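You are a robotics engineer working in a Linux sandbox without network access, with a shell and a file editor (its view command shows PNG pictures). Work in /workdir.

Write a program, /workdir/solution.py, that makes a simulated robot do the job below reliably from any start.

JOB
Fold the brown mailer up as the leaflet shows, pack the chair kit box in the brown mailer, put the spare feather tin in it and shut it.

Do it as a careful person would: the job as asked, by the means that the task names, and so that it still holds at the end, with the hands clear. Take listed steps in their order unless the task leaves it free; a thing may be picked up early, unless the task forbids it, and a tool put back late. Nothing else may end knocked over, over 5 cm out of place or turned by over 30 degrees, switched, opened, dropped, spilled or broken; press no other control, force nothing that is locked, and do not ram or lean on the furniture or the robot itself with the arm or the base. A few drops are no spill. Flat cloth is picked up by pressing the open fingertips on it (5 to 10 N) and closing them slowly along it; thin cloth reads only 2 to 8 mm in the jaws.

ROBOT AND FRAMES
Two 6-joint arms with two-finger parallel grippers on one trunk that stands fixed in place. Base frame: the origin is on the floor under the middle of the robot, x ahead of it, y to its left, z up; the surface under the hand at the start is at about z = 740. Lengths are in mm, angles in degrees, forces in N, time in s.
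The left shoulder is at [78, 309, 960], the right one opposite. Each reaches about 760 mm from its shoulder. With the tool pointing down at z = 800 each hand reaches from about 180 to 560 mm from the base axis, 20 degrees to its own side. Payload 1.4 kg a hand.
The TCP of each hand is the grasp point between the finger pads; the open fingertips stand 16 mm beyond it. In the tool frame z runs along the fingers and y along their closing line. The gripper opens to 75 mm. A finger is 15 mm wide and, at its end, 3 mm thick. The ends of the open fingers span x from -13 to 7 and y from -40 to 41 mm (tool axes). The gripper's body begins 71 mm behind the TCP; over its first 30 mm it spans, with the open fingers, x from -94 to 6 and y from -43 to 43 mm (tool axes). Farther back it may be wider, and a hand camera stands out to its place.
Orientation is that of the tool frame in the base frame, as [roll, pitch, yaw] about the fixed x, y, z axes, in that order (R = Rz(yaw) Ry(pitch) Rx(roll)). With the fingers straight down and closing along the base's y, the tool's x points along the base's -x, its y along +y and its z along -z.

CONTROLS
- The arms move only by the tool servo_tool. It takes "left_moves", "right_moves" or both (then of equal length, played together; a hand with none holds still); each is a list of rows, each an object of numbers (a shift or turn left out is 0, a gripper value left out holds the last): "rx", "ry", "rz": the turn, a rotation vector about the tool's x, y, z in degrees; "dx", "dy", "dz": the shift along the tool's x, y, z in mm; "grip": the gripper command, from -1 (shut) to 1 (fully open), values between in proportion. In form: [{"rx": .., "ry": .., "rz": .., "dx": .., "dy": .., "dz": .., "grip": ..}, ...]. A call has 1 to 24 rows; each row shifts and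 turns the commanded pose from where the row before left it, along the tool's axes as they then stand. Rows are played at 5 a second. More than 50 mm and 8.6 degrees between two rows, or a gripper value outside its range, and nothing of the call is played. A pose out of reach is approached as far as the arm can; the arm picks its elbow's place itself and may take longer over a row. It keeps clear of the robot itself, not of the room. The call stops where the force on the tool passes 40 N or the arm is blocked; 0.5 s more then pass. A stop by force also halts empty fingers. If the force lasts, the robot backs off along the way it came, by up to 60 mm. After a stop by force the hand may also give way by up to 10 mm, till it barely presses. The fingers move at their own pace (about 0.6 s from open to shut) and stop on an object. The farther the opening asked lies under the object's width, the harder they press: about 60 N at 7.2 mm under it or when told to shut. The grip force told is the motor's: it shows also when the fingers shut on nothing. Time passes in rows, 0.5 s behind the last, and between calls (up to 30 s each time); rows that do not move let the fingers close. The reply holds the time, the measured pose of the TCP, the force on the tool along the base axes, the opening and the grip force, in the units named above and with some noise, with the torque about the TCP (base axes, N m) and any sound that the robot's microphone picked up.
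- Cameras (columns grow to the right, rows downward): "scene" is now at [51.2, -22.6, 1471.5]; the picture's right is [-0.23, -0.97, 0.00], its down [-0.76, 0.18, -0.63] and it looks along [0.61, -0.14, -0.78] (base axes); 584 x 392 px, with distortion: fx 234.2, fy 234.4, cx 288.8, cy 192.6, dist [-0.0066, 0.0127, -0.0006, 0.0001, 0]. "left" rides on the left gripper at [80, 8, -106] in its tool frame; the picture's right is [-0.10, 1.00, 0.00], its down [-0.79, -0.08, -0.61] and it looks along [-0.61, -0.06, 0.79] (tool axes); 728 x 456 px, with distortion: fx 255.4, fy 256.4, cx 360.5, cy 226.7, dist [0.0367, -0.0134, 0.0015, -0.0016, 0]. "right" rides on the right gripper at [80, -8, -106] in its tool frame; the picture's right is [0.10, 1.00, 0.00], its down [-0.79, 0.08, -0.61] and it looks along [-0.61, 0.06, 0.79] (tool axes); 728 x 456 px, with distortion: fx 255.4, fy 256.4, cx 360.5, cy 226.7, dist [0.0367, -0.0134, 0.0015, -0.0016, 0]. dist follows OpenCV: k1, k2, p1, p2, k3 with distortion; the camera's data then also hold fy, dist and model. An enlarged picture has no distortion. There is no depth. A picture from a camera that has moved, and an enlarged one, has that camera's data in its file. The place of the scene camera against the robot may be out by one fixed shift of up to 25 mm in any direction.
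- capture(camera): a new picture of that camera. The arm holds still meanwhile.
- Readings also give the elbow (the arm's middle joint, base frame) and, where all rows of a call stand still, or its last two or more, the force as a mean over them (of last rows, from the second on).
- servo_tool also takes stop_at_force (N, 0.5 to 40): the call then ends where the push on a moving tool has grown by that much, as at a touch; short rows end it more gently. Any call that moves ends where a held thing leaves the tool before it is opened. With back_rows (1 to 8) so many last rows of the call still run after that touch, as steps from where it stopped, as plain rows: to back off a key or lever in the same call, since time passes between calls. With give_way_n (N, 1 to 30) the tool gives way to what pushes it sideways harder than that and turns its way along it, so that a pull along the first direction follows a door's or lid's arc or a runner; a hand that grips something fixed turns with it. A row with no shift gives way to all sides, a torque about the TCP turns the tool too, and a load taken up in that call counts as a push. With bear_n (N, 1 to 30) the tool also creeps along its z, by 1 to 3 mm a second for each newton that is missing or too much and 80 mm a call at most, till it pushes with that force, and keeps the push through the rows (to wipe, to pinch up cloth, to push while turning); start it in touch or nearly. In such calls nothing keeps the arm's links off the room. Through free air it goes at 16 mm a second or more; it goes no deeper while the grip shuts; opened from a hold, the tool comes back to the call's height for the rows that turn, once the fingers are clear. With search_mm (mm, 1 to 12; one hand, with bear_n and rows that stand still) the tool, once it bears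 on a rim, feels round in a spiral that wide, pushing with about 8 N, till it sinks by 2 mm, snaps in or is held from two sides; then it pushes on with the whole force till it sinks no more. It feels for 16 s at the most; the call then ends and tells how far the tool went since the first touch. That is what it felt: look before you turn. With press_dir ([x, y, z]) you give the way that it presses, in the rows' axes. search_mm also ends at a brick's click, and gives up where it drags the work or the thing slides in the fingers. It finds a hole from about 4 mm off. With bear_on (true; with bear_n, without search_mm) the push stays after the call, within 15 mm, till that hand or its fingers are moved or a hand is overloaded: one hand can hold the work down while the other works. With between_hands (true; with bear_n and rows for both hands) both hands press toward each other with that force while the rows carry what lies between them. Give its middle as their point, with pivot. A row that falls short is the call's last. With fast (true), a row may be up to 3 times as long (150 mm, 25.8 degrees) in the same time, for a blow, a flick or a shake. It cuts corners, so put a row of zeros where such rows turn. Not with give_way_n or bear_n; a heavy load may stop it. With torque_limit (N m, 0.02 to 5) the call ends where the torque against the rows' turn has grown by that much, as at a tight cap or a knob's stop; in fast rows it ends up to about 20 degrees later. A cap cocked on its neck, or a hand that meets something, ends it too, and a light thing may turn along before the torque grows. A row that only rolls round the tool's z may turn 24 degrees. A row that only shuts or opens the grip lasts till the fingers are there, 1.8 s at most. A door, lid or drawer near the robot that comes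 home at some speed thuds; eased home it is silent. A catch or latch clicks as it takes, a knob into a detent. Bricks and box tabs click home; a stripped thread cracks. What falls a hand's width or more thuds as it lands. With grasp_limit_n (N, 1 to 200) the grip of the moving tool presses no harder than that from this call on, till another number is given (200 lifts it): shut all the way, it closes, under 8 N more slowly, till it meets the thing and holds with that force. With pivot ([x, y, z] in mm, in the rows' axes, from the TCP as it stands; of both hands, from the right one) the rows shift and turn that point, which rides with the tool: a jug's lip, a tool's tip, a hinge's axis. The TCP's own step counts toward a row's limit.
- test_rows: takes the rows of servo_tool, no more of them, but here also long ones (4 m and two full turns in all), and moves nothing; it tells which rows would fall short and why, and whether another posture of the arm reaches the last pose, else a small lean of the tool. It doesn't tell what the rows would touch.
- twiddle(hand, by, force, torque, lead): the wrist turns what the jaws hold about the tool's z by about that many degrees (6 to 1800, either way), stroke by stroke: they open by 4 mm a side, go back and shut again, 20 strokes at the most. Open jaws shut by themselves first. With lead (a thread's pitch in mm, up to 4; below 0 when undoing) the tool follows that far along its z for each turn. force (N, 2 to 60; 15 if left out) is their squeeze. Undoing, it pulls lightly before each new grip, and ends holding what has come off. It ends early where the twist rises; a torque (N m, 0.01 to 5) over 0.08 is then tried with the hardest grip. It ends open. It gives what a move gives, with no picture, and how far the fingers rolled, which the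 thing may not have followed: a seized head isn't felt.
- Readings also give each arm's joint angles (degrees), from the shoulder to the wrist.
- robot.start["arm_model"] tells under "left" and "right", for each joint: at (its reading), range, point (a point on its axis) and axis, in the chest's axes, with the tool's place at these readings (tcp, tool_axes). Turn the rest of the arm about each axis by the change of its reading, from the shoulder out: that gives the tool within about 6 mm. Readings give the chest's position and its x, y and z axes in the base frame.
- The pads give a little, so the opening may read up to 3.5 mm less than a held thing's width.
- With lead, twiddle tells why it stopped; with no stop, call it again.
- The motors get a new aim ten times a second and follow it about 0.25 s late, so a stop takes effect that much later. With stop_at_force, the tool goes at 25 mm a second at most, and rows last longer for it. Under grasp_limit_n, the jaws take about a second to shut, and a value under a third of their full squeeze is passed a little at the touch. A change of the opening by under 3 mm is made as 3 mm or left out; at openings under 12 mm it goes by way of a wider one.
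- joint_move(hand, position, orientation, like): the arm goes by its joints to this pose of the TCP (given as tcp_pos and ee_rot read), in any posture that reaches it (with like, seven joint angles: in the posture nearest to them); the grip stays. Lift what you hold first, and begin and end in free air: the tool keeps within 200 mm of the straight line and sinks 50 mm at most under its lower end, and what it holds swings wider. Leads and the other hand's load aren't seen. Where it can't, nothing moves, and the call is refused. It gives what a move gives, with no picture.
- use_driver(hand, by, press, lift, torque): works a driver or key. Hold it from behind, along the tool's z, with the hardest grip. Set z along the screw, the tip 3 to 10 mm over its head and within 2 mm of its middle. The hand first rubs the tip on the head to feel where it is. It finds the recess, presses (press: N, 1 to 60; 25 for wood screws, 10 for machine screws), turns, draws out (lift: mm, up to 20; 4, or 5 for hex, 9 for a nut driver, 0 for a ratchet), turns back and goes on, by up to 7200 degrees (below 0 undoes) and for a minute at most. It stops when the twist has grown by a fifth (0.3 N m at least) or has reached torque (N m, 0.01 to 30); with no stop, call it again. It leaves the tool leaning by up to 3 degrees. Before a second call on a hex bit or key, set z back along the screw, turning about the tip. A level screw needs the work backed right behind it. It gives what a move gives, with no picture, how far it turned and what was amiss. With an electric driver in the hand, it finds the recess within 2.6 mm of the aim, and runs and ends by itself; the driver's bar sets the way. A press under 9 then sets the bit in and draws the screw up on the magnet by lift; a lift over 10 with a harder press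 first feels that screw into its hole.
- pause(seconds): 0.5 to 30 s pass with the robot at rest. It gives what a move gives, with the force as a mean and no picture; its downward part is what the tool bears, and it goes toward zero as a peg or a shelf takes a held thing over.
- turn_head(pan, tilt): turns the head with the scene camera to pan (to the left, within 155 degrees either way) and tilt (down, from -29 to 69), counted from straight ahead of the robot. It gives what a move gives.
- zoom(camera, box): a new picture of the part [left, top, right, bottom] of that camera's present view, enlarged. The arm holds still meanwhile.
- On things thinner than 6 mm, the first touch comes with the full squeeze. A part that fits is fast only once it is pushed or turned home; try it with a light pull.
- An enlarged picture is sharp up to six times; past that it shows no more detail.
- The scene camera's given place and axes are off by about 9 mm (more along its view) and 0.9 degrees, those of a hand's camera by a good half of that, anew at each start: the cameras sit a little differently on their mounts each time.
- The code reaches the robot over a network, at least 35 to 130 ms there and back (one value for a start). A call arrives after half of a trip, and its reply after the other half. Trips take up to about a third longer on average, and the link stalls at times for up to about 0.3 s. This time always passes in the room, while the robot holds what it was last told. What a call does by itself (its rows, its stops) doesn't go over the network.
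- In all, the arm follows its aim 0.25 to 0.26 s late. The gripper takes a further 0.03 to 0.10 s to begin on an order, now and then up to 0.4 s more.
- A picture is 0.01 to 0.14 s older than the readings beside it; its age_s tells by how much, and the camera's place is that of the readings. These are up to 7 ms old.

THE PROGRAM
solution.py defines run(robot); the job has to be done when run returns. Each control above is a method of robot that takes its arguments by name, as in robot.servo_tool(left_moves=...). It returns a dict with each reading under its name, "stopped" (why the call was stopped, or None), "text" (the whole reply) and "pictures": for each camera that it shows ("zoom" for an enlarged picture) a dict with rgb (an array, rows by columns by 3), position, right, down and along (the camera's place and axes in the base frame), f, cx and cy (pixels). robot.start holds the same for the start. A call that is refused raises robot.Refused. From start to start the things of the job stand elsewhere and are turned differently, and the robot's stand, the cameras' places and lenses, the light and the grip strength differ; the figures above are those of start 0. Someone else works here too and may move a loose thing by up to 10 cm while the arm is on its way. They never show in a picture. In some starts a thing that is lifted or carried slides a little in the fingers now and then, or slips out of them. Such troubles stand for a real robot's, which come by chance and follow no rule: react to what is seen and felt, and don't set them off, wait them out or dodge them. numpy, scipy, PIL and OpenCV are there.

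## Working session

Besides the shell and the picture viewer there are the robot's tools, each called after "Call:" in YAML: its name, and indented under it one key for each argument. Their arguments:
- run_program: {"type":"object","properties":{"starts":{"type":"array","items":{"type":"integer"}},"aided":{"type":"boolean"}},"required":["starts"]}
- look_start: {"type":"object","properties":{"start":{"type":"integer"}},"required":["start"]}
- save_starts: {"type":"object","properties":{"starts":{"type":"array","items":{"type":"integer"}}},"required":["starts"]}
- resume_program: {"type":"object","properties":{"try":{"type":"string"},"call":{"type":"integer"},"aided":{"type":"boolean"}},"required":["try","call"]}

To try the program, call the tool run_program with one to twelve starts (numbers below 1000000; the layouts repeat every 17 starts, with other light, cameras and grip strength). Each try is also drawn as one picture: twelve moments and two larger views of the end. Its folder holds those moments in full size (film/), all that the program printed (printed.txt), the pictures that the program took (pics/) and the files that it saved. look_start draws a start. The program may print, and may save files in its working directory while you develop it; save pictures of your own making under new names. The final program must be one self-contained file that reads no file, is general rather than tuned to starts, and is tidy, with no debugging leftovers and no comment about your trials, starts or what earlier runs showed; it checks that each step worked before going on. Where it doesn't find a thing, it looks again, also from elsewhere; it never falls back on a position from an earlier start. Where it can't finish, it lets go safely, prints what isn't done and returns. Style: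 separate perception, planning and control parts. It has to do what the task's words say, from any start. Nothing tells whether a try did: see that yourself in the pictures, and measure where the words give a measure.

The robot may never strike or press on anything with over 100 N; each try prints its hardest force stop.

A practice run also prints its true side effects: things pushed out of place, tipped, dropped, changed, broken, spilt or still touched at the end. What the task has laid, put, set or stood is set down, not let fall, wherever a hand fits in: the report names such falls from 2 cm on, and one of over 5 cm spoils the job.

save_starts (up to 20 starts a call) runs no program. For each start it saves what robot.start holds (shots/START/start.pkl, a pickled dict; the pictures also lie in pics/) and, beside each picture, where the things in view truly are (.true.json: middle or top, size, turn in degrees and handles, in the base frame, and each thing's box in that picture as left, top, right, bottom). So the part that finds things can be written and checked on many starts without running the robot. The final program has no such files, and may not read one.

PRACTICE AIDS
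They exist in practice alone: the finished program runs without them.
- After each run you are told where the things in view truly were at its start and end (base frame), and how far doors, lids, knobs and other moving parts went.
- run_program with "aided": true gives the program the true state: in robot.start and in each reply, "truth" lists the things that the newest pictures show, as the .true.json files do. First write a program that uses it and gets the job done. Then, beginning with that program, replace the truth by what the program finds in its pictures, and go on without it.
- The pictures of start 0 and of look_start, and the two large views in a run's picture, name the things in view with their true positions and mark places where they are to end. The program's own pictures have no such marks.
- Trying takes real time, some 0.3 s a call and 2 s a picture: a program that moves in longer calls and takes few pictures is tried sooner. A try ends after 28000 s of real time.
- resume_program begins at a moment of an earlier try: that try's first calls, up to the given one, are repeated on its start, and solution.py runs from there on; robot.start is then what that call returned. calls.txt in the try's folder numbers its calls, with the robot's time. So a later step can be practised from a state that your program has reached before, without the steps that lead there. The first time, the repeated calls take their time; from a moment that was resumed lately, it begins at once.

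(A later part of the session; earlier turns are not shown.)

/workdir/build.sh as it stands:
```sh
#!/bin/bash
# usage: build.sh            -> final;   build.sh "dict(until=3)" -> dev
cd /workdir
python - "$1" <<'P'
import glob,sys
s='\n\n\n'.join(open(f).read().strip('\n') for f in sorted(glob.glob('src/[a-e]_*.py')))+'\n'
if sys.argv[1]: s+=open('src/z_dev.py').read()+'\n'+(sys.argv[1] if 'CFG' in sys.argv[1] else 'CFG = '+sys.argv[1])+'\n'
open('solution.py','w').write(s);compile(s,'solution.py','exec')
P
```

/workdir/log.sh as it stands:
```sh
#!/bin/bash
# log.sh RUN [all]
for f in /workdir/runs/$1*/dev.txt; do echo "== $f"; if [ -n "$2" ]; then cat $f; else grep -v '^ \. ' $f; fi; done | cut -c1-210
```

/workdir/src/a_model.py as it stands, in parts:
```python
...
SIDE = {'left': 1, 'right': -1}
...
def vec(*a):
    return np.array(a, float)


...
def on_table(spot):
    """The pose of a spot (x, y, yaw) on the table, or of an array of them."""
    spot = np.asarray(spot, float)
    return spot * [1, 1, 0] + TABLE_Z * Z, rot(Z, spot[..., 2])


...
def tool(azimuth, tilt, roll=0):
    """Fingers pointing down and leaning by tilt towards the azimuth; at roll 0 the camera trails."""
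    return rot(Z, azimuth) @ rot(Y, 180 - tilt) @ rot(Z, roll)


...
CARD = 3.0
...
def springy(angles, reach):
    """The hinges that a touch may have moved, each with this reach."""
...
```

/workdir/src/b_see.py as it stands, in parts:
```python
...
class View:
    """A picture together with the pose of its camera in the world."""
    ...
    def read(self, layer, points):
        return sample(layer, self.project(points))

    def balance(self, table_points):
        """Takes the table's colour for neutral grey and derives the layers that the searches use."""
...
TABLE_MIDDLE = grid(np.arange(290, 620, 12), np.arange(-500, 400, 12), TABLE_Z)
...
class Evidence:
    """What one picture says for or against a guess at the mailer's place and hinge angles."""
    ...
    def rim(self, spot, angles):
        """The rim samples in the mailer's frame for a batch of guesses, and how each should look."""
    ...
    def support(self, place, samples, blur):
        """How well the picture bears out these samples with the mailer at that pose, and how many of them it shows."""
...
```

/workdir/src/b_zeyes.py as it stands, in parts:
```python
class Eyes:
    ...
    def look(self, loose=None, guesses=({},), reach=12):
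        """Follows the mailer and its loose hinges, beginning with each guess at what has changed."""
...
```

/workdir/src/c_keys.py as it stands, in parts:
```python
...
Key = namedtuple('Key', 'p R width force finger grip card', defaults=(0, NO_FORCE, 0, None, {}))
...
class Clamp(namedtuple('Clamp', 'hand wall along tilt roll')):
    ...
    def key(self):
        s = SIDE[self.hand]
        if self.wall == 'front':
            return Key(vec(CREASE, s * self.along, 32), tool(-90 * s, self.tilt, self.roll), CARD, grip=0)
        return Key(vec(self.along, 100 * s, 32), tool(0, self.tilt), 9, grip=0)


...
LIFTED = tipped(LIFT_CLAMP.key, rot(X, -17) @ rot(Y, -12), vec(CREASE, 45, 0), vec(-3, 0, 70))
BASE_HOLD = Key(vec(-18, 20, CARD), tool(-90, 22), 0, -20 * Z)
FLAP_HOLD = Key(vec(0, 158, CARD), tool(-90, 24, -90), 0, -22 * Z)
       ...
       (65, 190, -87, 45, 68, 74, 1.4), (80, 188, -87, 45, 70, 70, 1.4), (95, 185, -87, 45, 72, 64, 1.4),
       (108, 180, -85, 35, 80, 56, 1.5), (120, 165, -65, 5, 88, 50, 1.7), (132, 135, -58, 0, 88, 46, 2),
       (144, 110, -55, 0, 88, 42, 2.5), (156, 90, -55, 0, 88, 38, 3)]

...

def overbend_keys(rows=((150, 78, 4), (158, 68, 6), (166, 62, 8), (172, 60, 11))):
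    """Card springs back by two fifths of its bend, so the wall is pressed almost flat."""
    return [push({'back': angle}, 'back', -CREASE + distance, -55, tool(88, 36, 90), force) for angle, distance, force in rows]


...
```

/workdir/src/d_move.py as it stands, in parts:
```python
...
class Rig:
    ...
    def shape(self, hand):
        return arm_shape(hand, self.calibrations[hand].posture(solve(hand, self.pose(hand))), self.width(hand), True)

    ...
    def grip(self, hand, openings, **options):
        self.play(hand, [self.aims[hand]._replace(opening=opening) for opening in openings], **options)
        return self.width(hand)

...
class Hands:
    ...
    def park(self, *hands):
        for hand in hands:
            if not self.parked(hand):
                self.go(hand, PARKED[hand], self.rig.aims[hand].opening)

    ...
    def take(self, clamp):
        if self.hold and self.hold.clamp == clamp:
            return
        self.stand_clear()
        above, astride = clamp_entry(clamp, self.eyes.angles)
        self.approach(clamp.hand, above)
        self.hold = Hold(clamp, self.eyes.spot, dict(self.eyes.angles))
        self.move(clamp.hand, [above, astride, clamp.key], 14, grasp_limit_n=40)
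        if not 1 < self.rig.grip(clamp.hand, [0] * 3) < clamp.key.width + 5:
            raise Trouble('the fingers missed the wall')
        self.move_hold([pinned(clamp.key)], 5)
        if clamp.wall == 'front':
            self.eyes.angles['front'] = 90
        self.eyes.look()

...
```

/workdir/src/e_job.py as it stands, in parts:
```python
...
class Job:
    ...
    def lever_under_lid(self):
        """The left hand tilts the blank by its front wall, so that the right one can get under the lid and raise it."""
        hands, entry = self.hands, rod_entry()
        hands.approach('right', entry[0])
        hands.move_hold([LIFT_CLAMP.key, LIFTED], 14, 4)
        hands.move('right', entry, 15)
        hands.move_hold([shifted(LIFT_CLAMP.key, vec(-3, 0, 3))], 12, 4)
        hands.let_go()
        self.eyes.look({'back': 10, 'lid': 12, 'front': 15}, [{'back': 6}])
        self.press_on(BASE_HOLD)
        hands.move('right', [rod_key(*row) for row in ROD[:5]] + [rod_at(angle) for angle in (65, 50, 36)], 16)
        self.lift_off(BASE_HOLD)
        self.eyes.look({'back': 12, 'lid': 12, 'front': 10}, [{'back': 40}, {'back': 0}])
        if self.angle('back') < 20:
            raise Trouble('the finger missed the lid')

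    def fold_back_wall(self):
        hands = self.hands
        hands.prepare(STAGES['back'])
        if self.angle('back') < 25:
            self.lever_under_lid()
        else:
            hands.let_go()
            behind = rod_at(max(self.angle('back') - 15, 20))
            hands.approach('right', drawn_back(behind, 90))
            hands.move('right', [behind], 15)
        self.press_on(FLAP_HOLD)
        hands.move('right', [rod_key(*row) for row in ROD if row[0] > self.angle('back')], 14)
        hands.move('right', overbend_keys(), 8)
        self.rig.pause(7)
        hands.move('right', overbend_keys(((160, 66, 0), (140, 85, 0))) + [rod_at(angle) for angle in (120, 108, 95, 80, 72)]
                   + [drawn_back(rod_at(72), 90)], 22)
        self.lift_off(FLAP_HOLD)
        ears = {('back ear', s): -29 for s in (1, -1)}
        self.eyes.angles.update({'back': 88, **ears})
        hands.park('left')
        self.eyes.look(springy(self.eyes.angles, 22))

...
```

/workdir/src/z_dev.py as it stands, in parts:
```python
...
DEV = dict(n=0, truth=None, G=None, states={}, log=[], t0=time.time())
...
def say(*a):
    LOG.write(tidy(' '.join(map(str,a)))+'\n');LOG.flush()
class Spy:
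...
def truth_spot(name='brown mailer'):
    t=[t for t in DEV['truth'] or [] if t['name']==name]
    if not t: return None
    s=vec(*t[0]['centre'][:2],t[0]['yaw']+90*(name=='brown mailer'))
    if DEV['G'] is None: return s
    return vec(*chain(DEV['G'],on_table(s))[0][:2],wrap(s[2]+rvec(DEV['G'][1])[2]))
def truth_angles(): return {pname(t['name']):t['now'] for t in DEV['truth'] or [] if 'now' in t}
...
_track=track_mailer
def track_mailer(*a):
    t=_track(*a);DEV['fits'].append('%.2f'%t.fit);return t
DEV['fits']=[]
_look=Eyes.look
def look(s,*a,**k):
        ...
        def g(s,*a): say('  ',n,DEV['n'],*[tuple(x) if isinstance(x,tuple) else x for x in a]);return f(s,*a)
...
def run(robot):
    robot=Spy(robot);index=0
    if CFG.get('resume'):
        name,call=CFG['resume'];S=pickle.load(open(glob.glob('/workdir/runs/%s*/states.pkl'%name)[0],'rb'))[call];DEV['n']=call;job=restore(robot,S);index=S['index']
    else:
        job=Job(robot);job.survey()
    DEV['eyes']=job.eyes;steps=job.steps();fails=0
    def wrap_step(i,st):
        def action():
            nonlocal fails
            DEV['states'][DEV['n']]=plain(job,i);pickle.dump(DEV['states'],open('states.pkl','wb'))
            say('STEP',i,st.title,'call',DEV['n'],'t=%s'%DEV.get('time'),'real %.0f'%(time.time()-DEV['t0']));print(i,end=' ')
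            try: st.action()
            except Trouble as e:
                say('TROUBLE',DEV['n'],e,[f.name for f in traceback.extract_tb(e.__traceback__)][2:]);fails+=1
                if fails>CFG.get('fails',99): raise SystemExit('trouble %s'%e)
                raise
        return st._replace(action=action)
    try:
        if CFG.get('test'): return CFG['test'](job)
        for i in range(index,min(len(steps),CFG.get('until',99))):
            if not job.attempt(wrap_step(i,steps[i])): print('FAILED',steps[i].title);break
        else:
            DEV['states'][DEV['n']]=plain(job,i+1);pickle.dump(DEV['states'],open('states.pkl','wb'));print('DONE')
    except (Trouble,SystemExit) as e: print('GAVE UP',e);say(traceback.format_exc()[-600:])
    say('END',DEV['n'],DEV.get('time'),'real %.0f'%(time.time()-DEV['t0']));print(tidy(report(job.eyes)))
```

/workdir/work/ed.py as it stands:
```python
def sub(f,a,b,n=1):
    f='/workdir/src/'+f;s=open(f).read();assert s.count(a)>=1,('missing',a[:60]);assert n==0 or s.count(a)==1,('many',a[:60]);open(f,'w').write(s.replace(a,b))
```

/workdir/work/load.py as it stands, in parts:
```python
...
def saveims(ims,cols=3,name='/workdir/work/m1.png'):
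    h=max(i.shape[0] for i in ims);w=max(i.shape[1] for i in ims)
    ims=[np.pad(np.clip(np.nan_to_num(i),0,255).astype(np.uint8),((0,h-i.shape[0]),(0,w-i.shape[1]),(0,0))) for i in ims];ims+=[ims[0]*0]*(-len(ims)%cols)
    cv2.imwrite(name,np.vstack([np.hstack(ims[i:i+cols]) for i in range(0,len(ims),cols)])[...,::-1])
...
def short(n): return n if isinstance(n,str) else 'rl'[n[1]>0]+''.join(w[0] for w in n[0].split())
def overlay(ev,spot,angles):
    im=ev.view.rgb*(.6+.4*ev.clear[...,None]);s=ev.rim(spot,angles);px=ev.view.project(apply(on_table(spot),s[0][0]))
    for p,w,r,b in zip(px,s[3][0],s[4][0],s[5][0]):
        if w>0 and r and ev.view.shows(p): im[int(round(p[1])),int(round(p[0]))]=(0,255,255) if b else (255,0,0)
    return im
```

```bash
cd /workdir; python - <<'E'
exec(open('work/ed.py').read())
sub('c_keys.py',"BASE_HOLD = Key(vec(-18, 20, CARD), tool(-90, 22), 0, -20 * Z)","BASE_HOLD = Key(vec(-12, 20, CARD + 1), tool(-90, 22), 50, -20 * Z)")
sub('c_keys.py',"""(120, 165, -65, 5, 88, 50, 1.7), (132, 135, -58, 0, 88, 46, 2),
       (144, 110, -55, 0, 88, 42, 2.5), (156, 90, -55, 0, 88, 38, 3)]""","""(117, 160, -65, 5, 88, 50, 1.5), (121, 110, -58, 0, 88, 44, 1.5),
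       (124, 58, -55, 0, 88, 40, 2)]""")
sub('c_keys.py',"rows=((150, 78, 4), (158, 68, 6), (166, 62, 8), (172, 60, 11))","rows=((140, 60, 4), (154, 62, 6), (166, 62, 8), (172, 62, 11))")
sub('e_job.py',"self.eyes.look({'back': 12, 'lid': 12, 'front': 10}, [{'back': 40}, {'back': 0}])","self.eyes.look({'back': 12, 'lid': 12, 'front': 10}, [{'back': 36}, {'back': 0}], 30)")
sub('e_job.py',"""        ears = {('back ear', s): -29 for s in (1, -1)}
        self.eyes.angles.update({'back': 88, **ears})
        hands.park('left')
        self.eyes.look(springy(self.eyes.angles, 22))""","""        self.eyes.angles.update({'back': 88, ('back ear', 1): -25, ('back ear', -1): -25})
        hands.park('left', 'right')
        self.eyes.look(springy(self.eyes.angles, 18), [{'front': 60}, {'front': 30, 'lid': 22}, {'back': 55}], 20)""")
E
sed -n 335,352p src/a_model.py; sed -n 257,358p src/b_see.py; ./build.sh "dict(resume=('093_start19',114),fails=0,until=7)"
```

```text
def locked_side(s):
    """The hinge angles of a finished side wall."""
    return {('front ear', s): 90, ('back ear', s): 90, ('outer', s): 90, ('top', s): 82, ('inner', s): 97}


def is_locked(angles, s):
    return angles.get(('outer', s), 0) > 82 and angles.get(('top', s), 0) + angles.get(('inner', s), 0) > 160


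def springy(angles, reach):
    """The hinges that a touch may have moved, each with this reach."""
    names = ['front'] if angles.get('back', 0) < 3 else ['back', 'lid', 'tuck', ('wing', 1), ('wing', -1)]
    for s in (1, -1):
        if 'back' in names and not is_locked(angles, s):
            names += ['front', ('front ear', s), ('back ear', s)]
    return dict.fromkeys(names, reach)


class Evidence:
    """What one picture says for or against a guess at the mailer's place and hinge angles."""

    def __init__(self, view, arms):
        self.view = view
        height, width = view.light.shape
        clear = np.ones((height, width), np.float32)
        for points, radii in arms:
            depths = (points - view.pose[0]) @ view.pose[1][:, 2]
            for pixel, depth, radius in zip(view.project(points), depths, radii):
                if depth > 45:
                    cv2.circle(clear, (int(pixel[0]), int(pixel[1])), int((radius + 9) * view.picture['f'] / depth), 0, -1)
        self.clear = clear
        self.table = np.clip(1.5 - 3 * view.brown, 0, 1) * np.clip(view.light * 5 - 1.5, 0, 1)
        self.card = np.clip(3 * view.brown - 1, 0, 1)
        layers = cv2.GaussianBlur(np.dstack([np.log(view.light), 0.3 * view.brown]), (0, 0), 0.8)
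        dy, dx = np.gradient(layers, axis=(0, 1))
        pixels, ridges = np.float32(np.mgrid[:height, :width][::-1].transpose(1, 2, 0)), []
        for angle in np.arange(DIRECTIONS) * 180 / DIRECTIONS:
            c, s = np.float32(cosd(angle)), np.float32(sind(angle))
            across, along = norm(dx * c + dy * s), norm(dy * c - dx * s)
            beside = [cv2.remap(across, pixels + np.float32([k * c, k * s]), None, cv2.INTER_LINEAR) for k in (-1, 1)]
            ridges.append((across >= np.maximum(*beside)) * (along < 0.5 * across) * across ** 2 / (across ** 2 + 0.025 ** 2))
        self.ridges = {blur: np.array([np.minimum(cv2.GaussianBlur(r, (0, 0), blur) * 2.5 * blur, 1) for r in ridges])
                       for blur in (2.5, 1.1)}

    def rim(self, spot, angles):
        """The rim samples in the mailer's frame for a batch of guesses, and how each should look."""
        panel, local, outward, crease = CARD_SAMPLES
        count = max([np.size(a) for a in angles.values()] + [1])
        poses = panel_poses({name: np.broadcast_to(angles.get(name, 0), count) for name in PANELS})
        p = np.stack([np.broadcast_to(pose[0], (count, 3)) for pose in poses.values()], 1).astype(np.float32)
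        R = np.stack([np.broadcast_to(pose[1], (count, 3, 3)) for pose in poses.values()], 1).astype(np.float32)
        eye = apply(inverse(on_table(spot)), self.view.pose[0][None])[0].astype(np.float32)
        points, out = p[:, panel] + turn(R[:, panel], np.float32(local)), turn(R[:, panel], np.float32(outward))
        face = R[..., 2][:, panel] * np.float32(np.sign(local[:, 2:] - CARD / 2))
        face_seen, cut_seen = ((eye - points) * face).sum(-1) > 0, ((eye - points) * out).sum(-1) > 0
        bend = np.stack([np.broadcast_to(np.abs(angles.get(name, 0)), count) for name in PANELS], 1)[:, crease]
        weight = (face_seen | cut_seen) * np.where(crease < 0, 1, np.clip(bend / 40 - 0.4, 0, 1))
        own_eye = turn(tr(R), eye - p)[:, :, None]
        ray = (points[:, None] - p[:, :, None]) @ R - own_eye
        t = (CARD / 2 - own_eye[..., 2]) / (ray[..., 2] + 1e-6)
        miss = beside_outline(own_eye[..., :2] + t[..., None] * ray[..., :2])
        other = np.arange(len(PANELS))[:, None] != panel
        weight = weight * ~(other & (miss < 0.5) & (t > 0) & (t < 1)).any(1)
        backed = (other & (miss < 3.5) & (t > 0)).any(1) | (crease >= 0) & face_seen
        rim = face_seen != cut_seen
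        return points, np.cross(face, out), np.where(face_seen[..., None], out, face), weight, rim, backed

    def support(self, place, samples, blur):
        """How well the picture bears out these samples with the mailer at that pose, and how many of them it shows."""
        points, tangent, away, weight, rim, backed = samples
        pixels, along, outward = (self.view.project(apply(place, points + d)) for d in (0, tangent, away))
        along = along - pixels
        length = norm(along) + 1e-6
        across = np.stack([-along[..., 1], along[..., 0]], -1) / length[..., None]
        across = across * np.sign(((outward - pixels) * across).sum(-1))[..., None]
        direction = np.round(np.arctan2(across[..., 1], across[..., 0]) * DIRECTIONS / np.pi).astype(int) % DIRECTIONS
        ridges, height = self.ridges[blur], len(self.clear)
        edge = sample(ridges.reshape(-1, ridges.shape[2]), pixels + direction[..., None] * [0, height])
        inside, outside = (pixels + k * (blur + 1.4) * across for k in (-1, 1))
        table_out = sample(self.table, outside)
        score = np.where(rim, 1, 0.4) * (edge - 0.3) - sample(self.table, inside) \
            + np.where(rim & ~backed, table_out * sample(self.card, inside) - 0.6 * sample(self.card, outside), -0.5 * table_out * ~rim)
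        weight = weight * sample(self.clear, pixels) * np.minimum(length / np.median(length), 1)
        return np.nansum(score * weight, -1), np.nansum(weight, -1)


Track = namedtuple('Track', 'score fit spot angles')


def track_mailer(picture, spot, angles, loose, slack):
    """Refines the mailer's spot (within slack: mm, degrees) and the loose hinges (name: degrees either way)."""
    first_spot, first, angles = spot, dict(angles), dict(angles)

    def slide(reach, step, blur):
        spots = spot + mesh(*(np.arange(-np.ceil(r / s), np.ceil(r / s) + 1) * s for r, s in zip(reach, step)))
        samples = picture.rim(spot, angles)
        keep = np.flatnonzero(samples[3][0] > 0)[::min(1 + len(spots) // 700, 6)]
        samples = [a[0, keep] for a in samples]
        score = np.concatenate([picture.support(on_table(part), samples, blur)[0] for part in np.array_split(spots, 1 + len(spots) // 500)])
        return spots[np.argmax(score - (((spots - first_spot) / [slack[0], slack[0], slack[1]]) ** 2).sum(1))]

    def swing(mix, offsets, blur):
        guesses = {name: angles.get(name, 0) + mix.get(name, 0) * offsets for name in PANELS}
        score = picture.support(on_table(spot), picture.rim(spot, guesses), blur)[0]
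        best = np.argmax(score - 3 * sum(((guesses[name] - first.get(name, 0)) / loose[name]) ** 2 for name in mix))
        angles.update({name: guesses[name][best] for name in mix})

    mixes = [{name: 1} for name in PANELS if name in loose]
    mixes += [{parent: 1, child: -1} for parent, child in (('back', 'lid'), ('lid', 'tuck')) if parent in loose and child in loose]
    coarse = max(3, slack[0] / 12)
    spot = slide((slack[0], slack[0], slack[1]), (coarse, coarse, coarse / 2), 2.5)
    for blur, share in ((2.5, 1), (2.5, 0.5), (1.1, 0), (1.1, 0)):
        for mix in mixes:
            name = next(iter(mix))
            step = {'back': 0.4, 'lid': 0.5}.get(name, 1) * blur * len(mix)
            n = max(4, int(loose[name] * share / step))
            swing(mix, np.arange(-n, n + 1) * step, blur)
        spot = slide(vec(2, 2, 1) * (blur - 0.3), vec(1, 1, 0.4) * (blur - 0.3), blur)
    (score,), (shown,) = picture.support(on_table(spot), picture.rim(spot, angles), 1.1)
    return Track(score, score / (shown + 20), spot, angles)
```

Call:
resume_program:
  try: "093_start19"
  call: 114
  aided: true

```text
start 19: the program ran to its end; ended at 349 s after 42 calls; force stops 0; side effects: mailer front is still touched; picture: runs/096_start19/film.png
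truly, at the start (base frame, mm): brown mailer middle [306.0, -139.0, 741.0], turned -99.0 degrees; chair kit box middle [374.0, 238.0, 751.0], turned 49.0 degrees; brown mailer inside top [310.0, -140.0, 743.0], turned -99.0 degrees; spare feather tin middle [234.0, 107.0, 749.0], turned 80.0 degrees; brown mailer left inner wall middle [338.0, 65.0, 741.0], turned to 0.0 degrees (shut 90.0, open 0.0); brown mailer left wall top middle [332.0, 31.0, 741.0], turned to 0.0 degrees (shut 90.0, open 0.0); brown mailer left outer wall middle [327.0, -5.0, 741.0], turned to 0.0 degrees (shut 90.0, open 0.0); brown mailer left front ear middle [243.0, -5.0, 741.0], turned to -0.0 degrees (shut 90.0, open 0.0); brown mailer left back ear middle [406.0, -31.0, 741.0], turned to 0.0 degrees (shut 90.0, open 0.0); brown mailer front wall middle [223.0, -126.0, 741.0], turned to -0.0 degrees (shut 90.0, open 0.0); brown mailer back wall middle [389.0, -152.0, 741.0], turned to -0.0 degrees (shut 90.0, open 0.0); brown mailer right outer wall middle [285.0, -273.0, 741.0], turned to -0.0 degrees (shut 90.0, open 0.0); brown mailer right front ear middle [206.0, -247.0, 742.0], turned to 0.0 degrees (shut 90.0, open 0.0); brown mailer left lid wing middle [488.0, -50.0, 741.0], turned to 0.0 degrees (shut 90.0, open 0.0); mailer leaflet middle [580.0, 190.0, 873.0], turned -92.0 degrees; brown mailer right back ear middle [369.0, -273.0, 742.0], turned to 0.0 degrees (shut 90.0, open 0.0)
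truly, at the end (base frame, mm): brown mailer middle [342.0, -162.0, 741.0], turned -88.0 degrees; chair kit box middle [374.0, 238.0, 751.0], turned 49.0 degrees; spare feather tin middle [234.0, 107.0, 749.0], turned 80.0 degrees; brown mailer left front ear middle [286.0, -41.0, 773.0], turned to 0.0 degrees (shut 90.0, open 0.0); brown mailer front wall middle [290.0, -163.0, 774.0], turned to 88.4 degrees (shut 90.0, open 0.0); brown mailer left outer wall middle [338.0, -26.0, 742.0], turned to 0.1 degrees (shut 90.0, open 0.0); brown mailer back wall middle [394.0, -160.0, 774.0], turned to 89.2 degrees (shut 90.0, open 0.0); brown mailer left lid wing middle [391.0, -44.0, 856.0], turned to 0.1 degrees (shut 90.0, open 0.0); brown mailer left wall top middle [336.0, 10.0, 742.0], turned to 1.0 degrees (shut 90.0, open 0.0); brown mailer lid middle [395.0, -160.0, 856.0], turned to 0.4 degrees (shut 90.0, open 0.0); brown mailer left inner wall middle [335.0, 45.0, 742.0], turned to 0.3 degrees (shut 90.0, open 0.0); brown mailer tuck flap middle [395.0, -160.0, 935.0], turned to 0.8 degrees (shut 90.0, open 0.0); brown mailer right front ear middle [294.0, -286.0, 773.0], turned to -0.0 degrees (shut 90.0, open 0.0); brown mailer right outer wall middle [346.0, -298.0, 742.0], turned to 0.0 degrees (shut 90.0, open 0.0); brown mailer right lid wing middle [398.0, -276.0, 856.0], turned to 0.1 degrees (shut 90.0, open 0.0); brown mailer right back ear middle [411.0, -278.0, 772.0], turned to -34.6 degrees (shut 90.0, open 0.0)
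truly, parts that move: brown mailer left inner wall turns from 90 (shut) to 0 (open) degrees: 0 at the start, 0 to 0.3 on the way, 0.3 at the end; brown mailer left wall top turns from 90 (shut) to 0 (open) degrees: 0 at the start, -0.1 to 1.2 on the way, 1 at the end; brown mailer left outer wall turns from 90 (shut) to 0 (open) degrees: 0 at the start, -0.1 to 1.7 on the way, 0.1 at the end; brown mailer left front ear turns from 90 (shut) to 0 (open) degrees: -0 at the start, -0 to -0 on the way, 0 at the end; brown mailer left back ear turns from 90 (shut) to 0 (open) degrees: 0 at the start, -71.8 to 1 on the way, -34.8 at the end; brown mailer front wall turns from 90 (shut) to 0 (open) degrees: -0 at the start, -0 to 94.4 on the way, 88.4 at the end; brown mailer back wall turns from 90 (shut) to 0 (open) degrees: -0 at the start, -0 to 160.7 on the way, 89.2 at the end; brown mailer right outer wall turns from 90 (shut) to 0 (open) degrees: -0 at the start, -0 to 0.3 on the way, 0 at the end
3 4 GAVE UP trouble the mailer does not look as expected
[359 -152 3] e[-0.5 1.7 0 ] fr90 ba81(89) li20(0) lbe-36 lw10(0) rbe-34? rw11?
```

```bash
cd /workdir; ./log.sh 096 all | sed -n '14,48p'; ls runs/096_start19/pics | tail -8
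```

```text
  124 approach r 11 tip [204 -164 47] lead [-2 2 -1] 0.5 F [-2 0 2] w 32.7
  125 lever_under_lid l 8 tip [-63 59 96] lead [0 -3 4] 0.8 F [4 -5 -1] w 2.3
  126 lever_under_lid r 11 tip [259 -51 18] lead [-1 1 -2] 0.3 F [2 0 -2] w 0.0
  127 lever_under_lid l 4 tip [-53 48 37] lead [-2 -1 -2] 0.8 F [-4 6 1] w 2.3
  128 let_go l 19 tip [-63 48 84] lead [1 -1 3] 0.5 F [4 -5 -2] w 56.4
 look 129 0.49 [361 -148 -4] e[1.9 -1.9 0.2] fr70 ba9(2) li-1(2)
  130 press_on l 2 tip [-71 43 145] lead [-0 -1 2] 0.3 F [1 0 -1] w 50.4
  131 press_on l 3 tip [-14 20 50] lead [2 0 -1] 0.2 F [5 -8 -1] w 50.4
  132 press_on l 14 tip [-13 21 1] lead [-41 61 -79] 14.7 F [2 -1 22] w 50.4
  134 lever_under_lid r 31 tip [231 -46 91] lead [-1 -1 -1] 0.3 F [-4 1 1] w 0.0
  135 lift_off l 11 tip [-12 20 84] lead [-0 -0 5] 0.4 F [-1 -0 -1] w 50.4
 look 136 0.44/0.35 [352 -146 3] e[-0.1 -0.6 -0.3] fr70 ba33 lw0
  137 press_on l 12 tip [-1 157 47] lead [1 1 1] 0.4 F [2 -1 -1] w 0.0
  138 press_on l 12 tip [-1 158 1] lead [-34 50 -55] 13.6 F [0 2 21] w 0.0
  140 fold_back_wall r 31 tip [22 -53 57] lead [-6 -2 -7] 2.0 F [3 -1 2] w 0.0
  141 fold_back_wall r 10 tip [3 -53 37] lead [-29 -10 -42] 9.0 F [2 -9 25] w 0.0
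  143 fold_back_wall r 23 tip [103 -126 193] lead [-0 -1 -1] 0.2 F [-4 7 0] w 0.0
  144 lift_off l 10 tip [-4 157 86] lead [4 1 2] 0.5 F [-1 2 -1] w 0.0
  145 park l 15 tip [-91 682 242] lead [1 -0 2] 0.2 F [-2 -3 -2] w 0.0
  146 park r 11 tip [-132 -356 239] lead [-3 -1 3] 0.2 F [2 -2 0] w 0.0
 look 147 0.61/0.54/0.23 [351 -146 3] e[1.1 0.4 0.1] fr57 ba81? li20(0) lbe-36? lw10? rbe-34 rw11(0)
STEP 4 fold the right front ear in call 147 t=327.0 real 160
 take 147 ('left', 'front', 62, 26, 0)
  148 approach l 19 tip [-66 91 151] lead [0 1 -1] 0.4 F [-3 6 -1] w 72.2
  149 approach l 2 tip [-68 61 89] lead [1 1 -2] 0.3 F [-2 5 0] w 72.2
 look 150 0.50 [351 -146 3] e[1.1 0.4 0.1] fr57 ba81(94) li20(0) lbe-36 lw10(0) rbe-34? rw11(0)
  151 take l 23 tip [-46 51 44] lead [-6 11 -12] 2.6 F [-1 1 4] w 2.8
  152 take l 3 tip [-46 51 44] lead [-6 11 -12] 2.6 F [0 -1 3] w 2.8
  153 take l 5 tip [-46 52 42] lead [-15 29 -35] 7.0 F [-3 4 10] w 2.8
 look 156 0.30/0.30/0.30 [359 -152 3] e[-0.5 1.7 0 ] fr90 ba81(89) li20(0) lbe-36 lw10(0) rbe-34? rw11?
TROUBLE 156 the mailer does not look as expected ['prepare', 'g', 'take', 'look', 'look']
s expected

During handling of the above exception, another exception occurred:

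185_zoom.json
185_zoom.png
190_zoom.json
190_zoom.png
191_scene.json
191_scene.png
192_zoom.json
192_zoom.png
```

```bash
cd /workdir; python - <<'E'
exec(open('work/ed.py').read())
sub('z_dev.py',"""    t=_track(*a);DEV['fits'].append('%.2f'%t.fit);return t""","""    t=_track(*a);DEV['fits'].append('%.2f:%.0f'%(t.fit,t.score))
    v=a[0].view;pickle.dump(dict(n=DEV['n'],picture=v.picture if DEV.get('last')!=DEV['n'] else None,pose=v.pose,arms=DEV['arms'] if DEV.get('last')!=DEV['n'] else None,args=a[1:],got=tuple(t),ts=truth_spot(),ta=truth_angles()),LOOKS);LOOKS.flush();DEV['last']=DEV['n']
    return t
LOOKS=open('looks.pkl','wb')""")
sub('z_dev.py',"""    DEV['fits']=[]
    try:""","""    DEV['fits']=[];DEV['arms']=[tuple(np.float32(x) for x in s.rig.shape(h)) for h in SIDE]
    try:""")
sub('z_dev.py',"say(traceback.format_exc()[-600:])","say('GAVE UP',e)")
sub('d_move.py',"""        if not 1 < self.rig.grip(clamp.hand, [0] * 3) <""","""        if not 1 < self.rig.grip(clamp.hand, [clamp.key.width + 13] * 4 + [0] * 4) <""")
sub('e_job.py',"[{'front': 60}, {'front': 30, 'lid': 22}, {'back': 55}], 20)","[{'front': 60}, {'front': 30}, {'back': 55}], 20)")
E
sed -n 11,52p src/b_see.py; ./build.sh "dict(resume=('093_start19',114),fails=0,until=10)"
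```

```text
class View:
    """A picture together with the pose of its camera in the world."""

    def __init__(self, picture, pose):
        self.picture, self.pose = picture, pose
        self.rgb = np.asarray(picture['rgb'], np.float32)[..., :3] + 4
        self.pale = np.log(cv2.GaussianBlur(self.rgb[..., 2], (0, 0), 0.7))

    def project(self, points, pose=None):
        """Pixels of world points; those that the lens cannot show land far outside the picture."""
        p, R = pose or self.pose
        lens, local = self.picture, (points - p) @ R
        depth = np.maximum(local[..., 2], 1e-3)
        x, y = local[..., 0] / depth, local[..., 1] / depth
        k1, k2, p1, p2, k3 = lens.get('dist', [0] * 5)
        r2 = np.minimum(x * x + y * y, 3.3)
        scale = 1 + k1 * r2 + k2 * r2 ** 2 + k3 * r2 ** 3
        column = lens['cx'] + lens['f'] * (x * scale + 2 * p1 * x * y + p2 * (r2 + 2 * x * x))
        row = lens['cy'] + lens.get('fy', lens['f']) * (y * scale + 2 * p2 * x * y + p1 * (r2 + 2 * y * y))
        return np.clip(np.stack([column, row], -1), -5000, 5000)

    def shows(self, pixels, border=0):
        return ((pixels >= border) & (pixels <= np.array(self.rgb.shape[1::-1]) - 1 - border)).all(-1)

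    def read(self, layer, points):
        return sample(layer, self.project(points))

    def balance(self, table_points):
        """Takes the table's colour for neutral grey and derives the layers that the searches use."""
        colours = self.read(self.rgb, table_points).reshape(-1, 3)
        colours = colours[np.isfinite(colours[:, 0]) & (colours.mean(1) > 45)]
        if len(colours) < 20:
            raise Trouble('the picture shows too little of the table')
        warmth = np.log(colours[:, 0] / colours[:, 2])
        colours = colours[warmth < np.percentile(warmth, 15) + 0.12]
        rgb = self.rgb / np.median(colours[colours.mean(1) >= np.percentile(colours.mean(1), 40)], 0)
        soft = np.log(cv2.GaussianBlur(rgb, (0, 0), 0.7))
        self.light, self.redness = rgb.mean(2), rgb[..., 0] - rgb[..., 2]
        self.brown = (soft[..., 0] - soft[..., 2]) / 0.6
        return self
```

Call:
resume_program:
  try: "093_start19"
  call: 114
  aided: true

```text
start 19: the program ran to its end; ended at 348 s after 42 calls; force stops 0; side effects: mailer front is still touched; picture: runs/097_start19/film.png
truly, at the start (base frame, mm): brown mailer middle [306.0, -139.0, 741.0], turned -99.0 degrees; chair kit box middle [374.0, 238.0, 751.0], turned 49.0 degrees; brown mailer inside top [310.0, -140.0, 743.0], turned -99.0 degrees; spare feather tin middle [234.0, 107.0, 749.0], turned 80.0 degrees; brown mailer left inner wall middle [338.0, 65.0, 741.0], turned to 0.0 degrees (shut 90.0, open 0.0); brown mailer left wall top middle [332.0, 31.0, 741.0], turned to 0.0 degrees (shut 90.0, open 0.0); brown mailer left outer wall middle [327.0, -5.0, 741.0], turned to 0.0 degrees (shut 90.0, open 0.0); brown mailer left front ear middle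 [243.0, -5.0, 741.0], turned to -0.0 degrees (shut 90.0, open 0.0); brown mailer left back ear middle [406.0, -31.0, 741.0], turned to 0.0 degrees (shut 90.0, open 0.0); brown mailer front wall middle [223.0, -126.0, 741.0], turned to -0.0 degrees (shut 90.0, open 0.0); brown mailer back wall middle [389.0, -152.0, 741.0], turned to -0.0 degrees (shut 90.0, open 0.0); brown mailer right outer wall middle [285.0, -273.0, 741.0], turned to -0.0 degrees (shut 90.0, open 0.0); brown mailer right front ear middle [206.0, -247.0, 742.0], turned to 0.0 degrees (shut 90.0, open 0.0); brown mailer left lid wing middle [488.0, -50.0, 741.0], turned to 0.0 degrees (shut 90.0, open 0.0); mailer leaflet middle [580.0, 190.0, 873.0], turned -92.0 degrees; brown mailer right back ear middle [369.0, -273.0, 742.0], turned to 0.0 degrees (shut 90.0, open 0.0)
truly, at the end (base frame, mm): brown mailer middle [330.0, -160.0, 741.0], turned -85.0 degrees; chair kit box middle [374.0, 238.0, 751.0], turned 49.0 degrees; spare feather tin middle [234.0, 107.0, 749.0], turned 80.0 degrees; brown mailer left front ear middle [268.0, -42.0, 773.0], turned to 0.0 degrees (shut 90.0, open 0.0); brown mailer front wall middle [279.0, -164.0, 774.0], turned to 89.3 degrees (shut 90.0, open 0.0); brown mailer left outer wall middle [319.0, -24.0, 742.0], turned to 0.1 degrees (shut 90.0, open 0.0); brown mailer back wall middle [383.0, -155.0, 774.0], turned to 87.6 degrees (shut 90.0, open 0.0); brown mailer left wall top middle [316.0, 12.0, 742.0], turned to 1.0 degrees (shut 90.0, open 0.0); brown mailer left lid wing middle [376.0, -40.0, 856.0], turned to 0.7 degrees (shut 90.0, open 0.0); brown mailer lid middle [386.0, -155.0, 856.0], turned to 0.3 degrees (shut 90.0, open 0.0); brown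 mailer left inner wall middle [313.0, 46.0, 742.0], turned to 0.1 degrees (shut 90.0, open 0.0); brown mailer right front ear middle [289.0, -286.0, 773.0], turned to -0.0 degrees (shut 90.0, open 0.0); brown mailer tuck flap middle [388.0, -155.0, 935.0], turned to 0.8 degrees (shut 90.0, open 0.0); brown mailer right outer wall middle [341.0, -295.0, 742.0], turned to 0.0 degrees (shut 90.0, open 0.0); brown mailer right back ear middle [406.0, -272.0, 772.0], turned to -35.2 degrees (shut 90.0, open 0.0); brown mailer right lid wing middle [395.0, -270.0, 856.0], turned to 0.7 degrees (shut 90.0, open 0.0)
truly, parts that move: brown mailer left inner wall turns from 90 (shut) to 0 (open) degrees: 0 at the start, 0 to 0.1 on the way, 0.1 at the end; brown mailer left wall top turns from 90 (shut) to 0 (open) degrees: 0 at the start, -0.1 to 2 on the way, 1 at the end; brown mailer left outer wall turns from 90 (shut) to 0 (open) degrees: 0 at the start, -0.1 to 1.2 on the way, 0.1 at the end; brown mailer left front ear turns from 90 (shut) to 0 (open) degrees: -0 at the start, -0 to -0 on the way, 0 at the end; brown mailer left back ear turns from 90 (shut) to 0 (open) degrees: 0 at the start, -72.5 to 0.8 on the way, -35.4 at the end; brown mailer front wall turns from 90 (shut) to 0 (open) degrees: -0 at the start, -0 to 94.7 on the way, 89.3 at the end; brown mailer back wall turns from 90 (shut) to 0 (open) degrees: -0 at the start, -0 to 160.9 on the way, 87.6 at the end; brown mailer right outer wall turns from 90 (shut) to 0 (open) degrees: -0 at the start, -0 to 0.5 on the way, 0 at the end
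3 4 GAVE UP trouble the mailer does not look as expected
[372 -146 -1] e[24.7 5.6 -6.6] fr90 ba100(88) li-6(0) lbe-36 lw-2(1) rbe-34? rw-4?
```

```bash
cd /workdir; ./log.sh 097 all | tail -14; cat > work/lk.py <<'E'
exec(open('/workdir/work/load.py').read())
def looks(run):
    out=[]
    for f in sorted(glob.glob('/workdir/runs/%s*/looks.pkl'%run)):
        h=open(f,'rb')
        while True:
            try: d=pickle.load(h)
            except EOFError: break
            if d['picture'] is not None: out.append(dict(d,tracks=[],run=f.split('/')[-2]))
            out[-1]['tracks'].append((d['args'],d['got']))
    return out
def evid(d): return Evidence(View(d['picture'],d['pose']).balance(TABLE_MIDDLE),d['arms'])
def fmt(A,T={}): return ' '.join('%s%.0f'%(short(n)[:3],a)+('(%.0f)'%T[n] if n in T and abs(T[n]-a)>2.5 else '') for n,a in A.items() if abs(a)>2 or abs(T.get(n,0))>2)
def score(ev,spot,A):
    (s,),(w,)=ev.support(on_table(spot),ev.rim(spot,A),1.1);return '%.0f/%.0f=%.2f'%(s,w,s/(w+20))
E
cd work; cat > t3.py <<'E'
exec(open('lk.py').read())
L=looks('097');ims=[]
for d in L[-5:]:
    ev=evid(d);a,g=max(d['tracks'],key=lambda t:t[1][0]);T={**g[3],**d['ta']}
    print(d['n'],'got',score(ev,g[2],g[3]),'truth',score(ev,d['ts'],T),g[2]-d['ts'],fmt(g[3],d['ta']))
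    if d['n'] in (147,154): ims+=[overlay(ev,g[2],g[3]),overlay(ev,d['ts'],T)]
saveims(ims,2)
E
timeout 100 python t3.py
```

```text
  146 park r 12 tip [-146 -349 241] lead [0 -0 1] 0.4 F [1 1 -2] w 0.0
 look 147 0.59:220/0.56:211/0.25:107 [344 -148 5] e[0.3 0.3 -0.3] fr58 ba100? li-6(0) lbe-36? lw-2? rbe-34 rw-4(1)
STEP 4 fold the right front ear in call 147 t=323.9 real 136
 take 147 ('left', 'front', 62, 26, 0)
  148 approach l 20 tip [-72 60 229] lead [2 -1 -2] 0.3 F [3 -5 1] w 72.0
  149 approach l 4 tip [-69 61 90] lead [1 1 -3] 0.3 F [2 -3 1] w 72.0
 look 150 0.56:112 [344 -148 5] e[0.3 0.3 -0.3] fr58 ba100(94) li-6(0) lbe-36 lw-2(1) rbe-34? rw-4(1)
  151 take l 23 tip [-51 55 38] lead [-0 7 -6] 1.5 F [-1 1 2] w 2.5
  152 take l 8 tip [-50 55 38] lead [-2 7 -6] 1.2 F [-0 2 1] w 2.5
  153 take l 5 tip [-50 56 37] lead [-9 26 -29] 5.4 F [-1 4 9] w 2.5
 look 156 0.24:58/0.13:28/-0.10:-23 [372 -146 -1] e[24.7 5.6 -6.6] fr90 ba100(88) li-6(0) lbe-36 lw-2(1) rbe-34? rw-4?
TROUBLE 156 the mailer does not look as expected ['prepare', 'g', 'take', 'look', 'look']
GAVE UP trouble the mailer does not look as expected
END 156 346.7 real 169
147 got 220/350=0.59 truth 94/340=0.26 [ 0.3  0.3 -0.3] fro58 bac100 lid-6(0) lbe-36 rbe-34 lw-2 rw-4(1)
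150 got 112/178=0.56 truth 93/174=0.48 [ 0.3  0.3 -0.3] fro58 bac100(94) lid-6(0) lbe-36 rbe-34 lw-2(1) rw-4(1)
154 got 58/221=0.24 truth 79/252=0.29 [ 0.2  0.4 -0.3] fro90 bac100(88) lid-6(0) lbe-36 rbe-34 lw-2(1) rw-4
155 got 28/197=0.13 truth 145/254=0.53 [24.7  5.6 -6.6] fro90 bac100(88) lid-6(0) lbe-36 rbe-34 lw-2(1) rw-4
156 got -23/212=-0.10 truth 75/253=0.27 [26.3  3.4 -1.6] fro90 bac100(88) lid-6(0) lbe-36 rbe-34 lw-2(1) rw-4
```

View /workdir/work/m1.png

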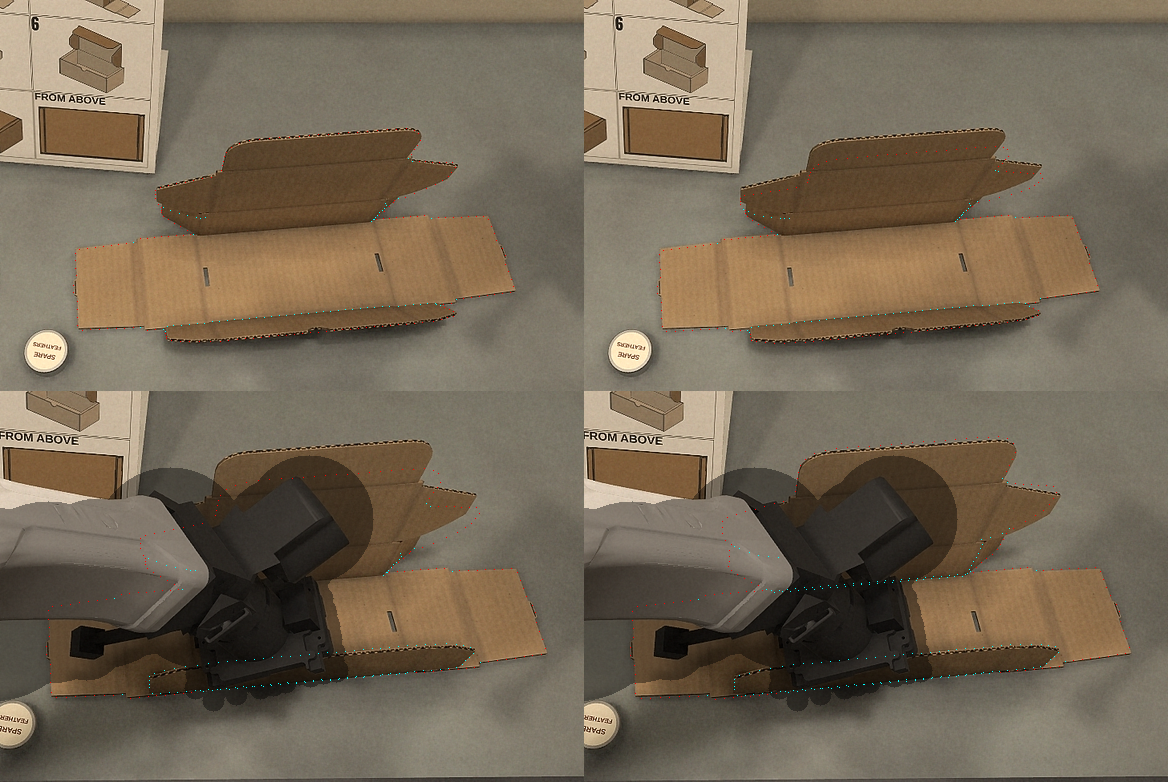

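```bash
cd /workdir/work; sed -n 284,334p ../src/a_model.py | cut -c1-190; sed -n 353,362p ../src/a_model.py; cat > t3.py <<'E'
exec(open('lk.py').read())
L=looks('097');ims=[]
for d in L:
    if d['n'] not in (150,154): continue
    ev=evid(d);a,g=max(d['tracks'],key=lambda t:t[1][0]);T={**g[3],**d['ta']};print({short(k):v for k,v in d['ta'].items()})
    ims+=[cv2.resize(overlay(ev,d['ts'],T)[30:230,280:560],None,fx=2.2,fy=2.2,interpolation=0)]
    for lid in (0,-3,-6,3): print(lid,[score(ev,g[2],{**T,'back':T['back']+b,'lid':lid}) for b in (-3,-2,-1,0,1,2,3,4,6)])
saveims(ims,2)
E
timeout 100 python t3.py
```

```text
CARD = 3.0
WALL = 65.0
Panel = namedtuple('Panel', 'outline parent hinge axis')


def mirrored(half):
    return half + [(u, -v) for u, v in half[::-1]]


def cut_panels():
    """The panels of the flat blank. Those of the two sides are named (part, +1) and (part, -1)."""
    def strip(u, v0, v1):
        return [(-u, v0), (u, v0), (u, v1), (-u, v1)]
    panels = {
        'base': Panel(strip(51.5, -103.3, 103.3), None, None, None),
        'front': Panel(mirrored([(-116.4, 100), (-51.5, 100)]), 'base', vec(-51.5, 0, 1.5), Y),
        'back': Panel(mirrored([(51.5, 100), (116.5, 100)]), 'base', vec(51.5, 0, 1.5), -Y),
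        'lid': Panel(mirrored([(116.5, 92.3), (216.3, 92.3)]), 'back', vec(116.5, 0, 1.5), -Y),
        'tuck': Panel(mirrored([(216.3, 87.2), (251.8, 87.2), (260.8, 85.4), (268.5, 80.4), (273.5, 72.8), (275.3, 63.9)]),
                      'lid', vec(216.3, 0, 1.5), -Y)}
    ear = [(54.9, 100), (114.5, 100), (113, 121.7), (98.3, 146.8), (59.1, 146.8), (54.9, 141)]
    inner = [(-48.5, 175.2), (48.5, 175.2), (45.7, 237.2), (10, 237.2), (8.2, 240.5), (-8.2, 240.5), (-10, 237.2), (-45.7, 237.2)]
    wing = [(120.4, 92.3), (120.4, 100), (124.7, 110.6), (130.4, 119.5), (137.6, 128.1), (147.8, 137.4), (161.7, 147.7),
            (190.1, 147.7), (209.4, 92.3)]
    for s in (1, -1):
        for name, outline, parent, hinge in (
                ('front ear', [(-u, v) for u, v in ear], 'front', 100), ('back ear', ear, 'back', 100),
                ('outer', strip(52.8, 103.3, 168.4), 'base', 103.3), ('top', strip(48.5, 168.4, 175.2), ('outer', s), 168.4),
                ('inner', inner, ('top', s), 175.2), ('wing', wing, 'lid', 92.3)):
            panels[name, s] = Panel([(u, s * v) for u, v in outline], parent, vec(0, s * hinge, 1.5), s * X)
    return panels


def outline_distances(outline):
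    """Distance from a panel's outline on a 1 mm grid over the blank, zero inside."""
    outside = np.ones((600, 520), np.uint8)
    cv2.fillPoly(outside, [np.round((np.array(outline) + [180, 300]) * 16).astype(np.int32)], 0, shift=4)
    return ndimage.distance_transform_edt(outside).astype(np.float32)


PANELS = cut_panels()
PANEL_DISTANCE = np.array([outline_distances(panel.outline) for panel in PANELS.values()])
HALF_OUTLINE = [(-105.7, 0), (-107.1, 5.4), (-111, 9.4), (-116.4, 10.9), (-116.4, 100), (-114.5, 100), (-113, 121.7),
                (-98.3, 146.8), (-59.1, 146.8), (-52.8, 146.8), (-52.8, 168.4), (-48.5, 168.4), (-45.7, 237.2), (-10, 237.2),
                (-8.2, 240.5), (8.2, 240.5), (10, 237.2), (45.7, 237.2), (48.5, 168.4), (52.8, 168.4), (52.8, 146.8),
                (59.1, 146.8), (98.3, 146.8), (113, 121.7), (114.5, 100)] \
    + PANELS['wing', 1].outline[1:] + [(216.3, 92.3)] + PANELS['tuck'].outline[:6]
BLANK_OUTLINE = np.array(mirrored(HALF_OUTLINE)[:-1])
KIT_SIZE, TIN_SIZE = vec(105, 46, 22), vec(45, 45, 19)


def panel_poses(angles):
    """Where each panel is in the mailer's frame, given the hinge angles (0 if not given)."""
    poses = {'base': (np.zeros(3), np.eye(3))}
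    for name, panel in PANELS.items():
        if panel.parent:
            R = rot(panel.axis, angles.get(name, 0))
            poses[name] = chain(poses[panel.parent], (panel.hinge - R @ panel.hinge, R))
    return poses


{'lfe': 0.0, 'front': 57.1, 'lw': 0.7, 'lid': 0.4, 'lo': -0.0, 'back': 94.4, 'tuck': 0.8, 'lbe': -35.6, 'lt': 1.3, 'li': 0.1, 'rfe': -0.0, 'rw': 0.7}
0 ['48/178=0.24', '52/175=0.27', '63/174=0.32', '92/174=0.47', '120/173=0.62', '89/173=0.46', '67/172=0.35', '64/171=0.34', '58/170=0.31']
-3 ['39/184=0.19', '42/182=0.21', '47/178=0.24', '54/175=0.28', '73/174=0.38', '99/173=0.51', '110/173=0.57', '75/172=0.39', '61/171=0.32']
-6 ['34/189=0.16', '37/186=0.18', '38/184=0.19', '43/182=0.22', '51/179=0.26', '64/174=0.33', '76/173=0.39', '92/173=0.47', '70/172=0.37']
3 ['57/174=0.29', '74/174=0.38', '116/173=0.60', '101/173=0.52', '79/172=0.41', '67/172=0.35', '63/172=0.33', '61/171=0.32', '64/168=0.34']
{'lfe': 0.0, 'front': 89.3, 'lo': 0.1, 'back': 87.6, 'lt': 1.0, 'lbe': -35.4, 'lw': 0.7, 'lid': 0.3, 'li': 0.1, 'rfe': -0.0, 'tuck': 0.8, 'ro': 0.0}
0 ['18/256=0.06', '23/254=0.08', '28/252=0.10', '68/252=0.25', '138/250=0.51', '112/249=0.42', '96/230=0.39', '84/225=0.34', '68/217=0.29']
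-3 ['15/259=0.05', '16/256=0.06', '18/255=0.07', '23/254=0.08', '28/252=0.10', '72/251=0.26', '139/237=0.54', '110/237=0.43', '70/224=0.29']
-6 ['11/261=0.04', '12/260=0.04', '15/258=0.06', '18/256=0.06', '19/256=0.07', '24/254=0.09', '26/239=0.10', '73/238=0.28', '105/236=0.41']
3 ['27/252=0.10', '70/252=0.26', '135/251=0.50', '102/248=0.38', '102/242=0.39', '99/237=0.39', '82/221=0.34', '71/217=0.30', '68/212=0.29']
```

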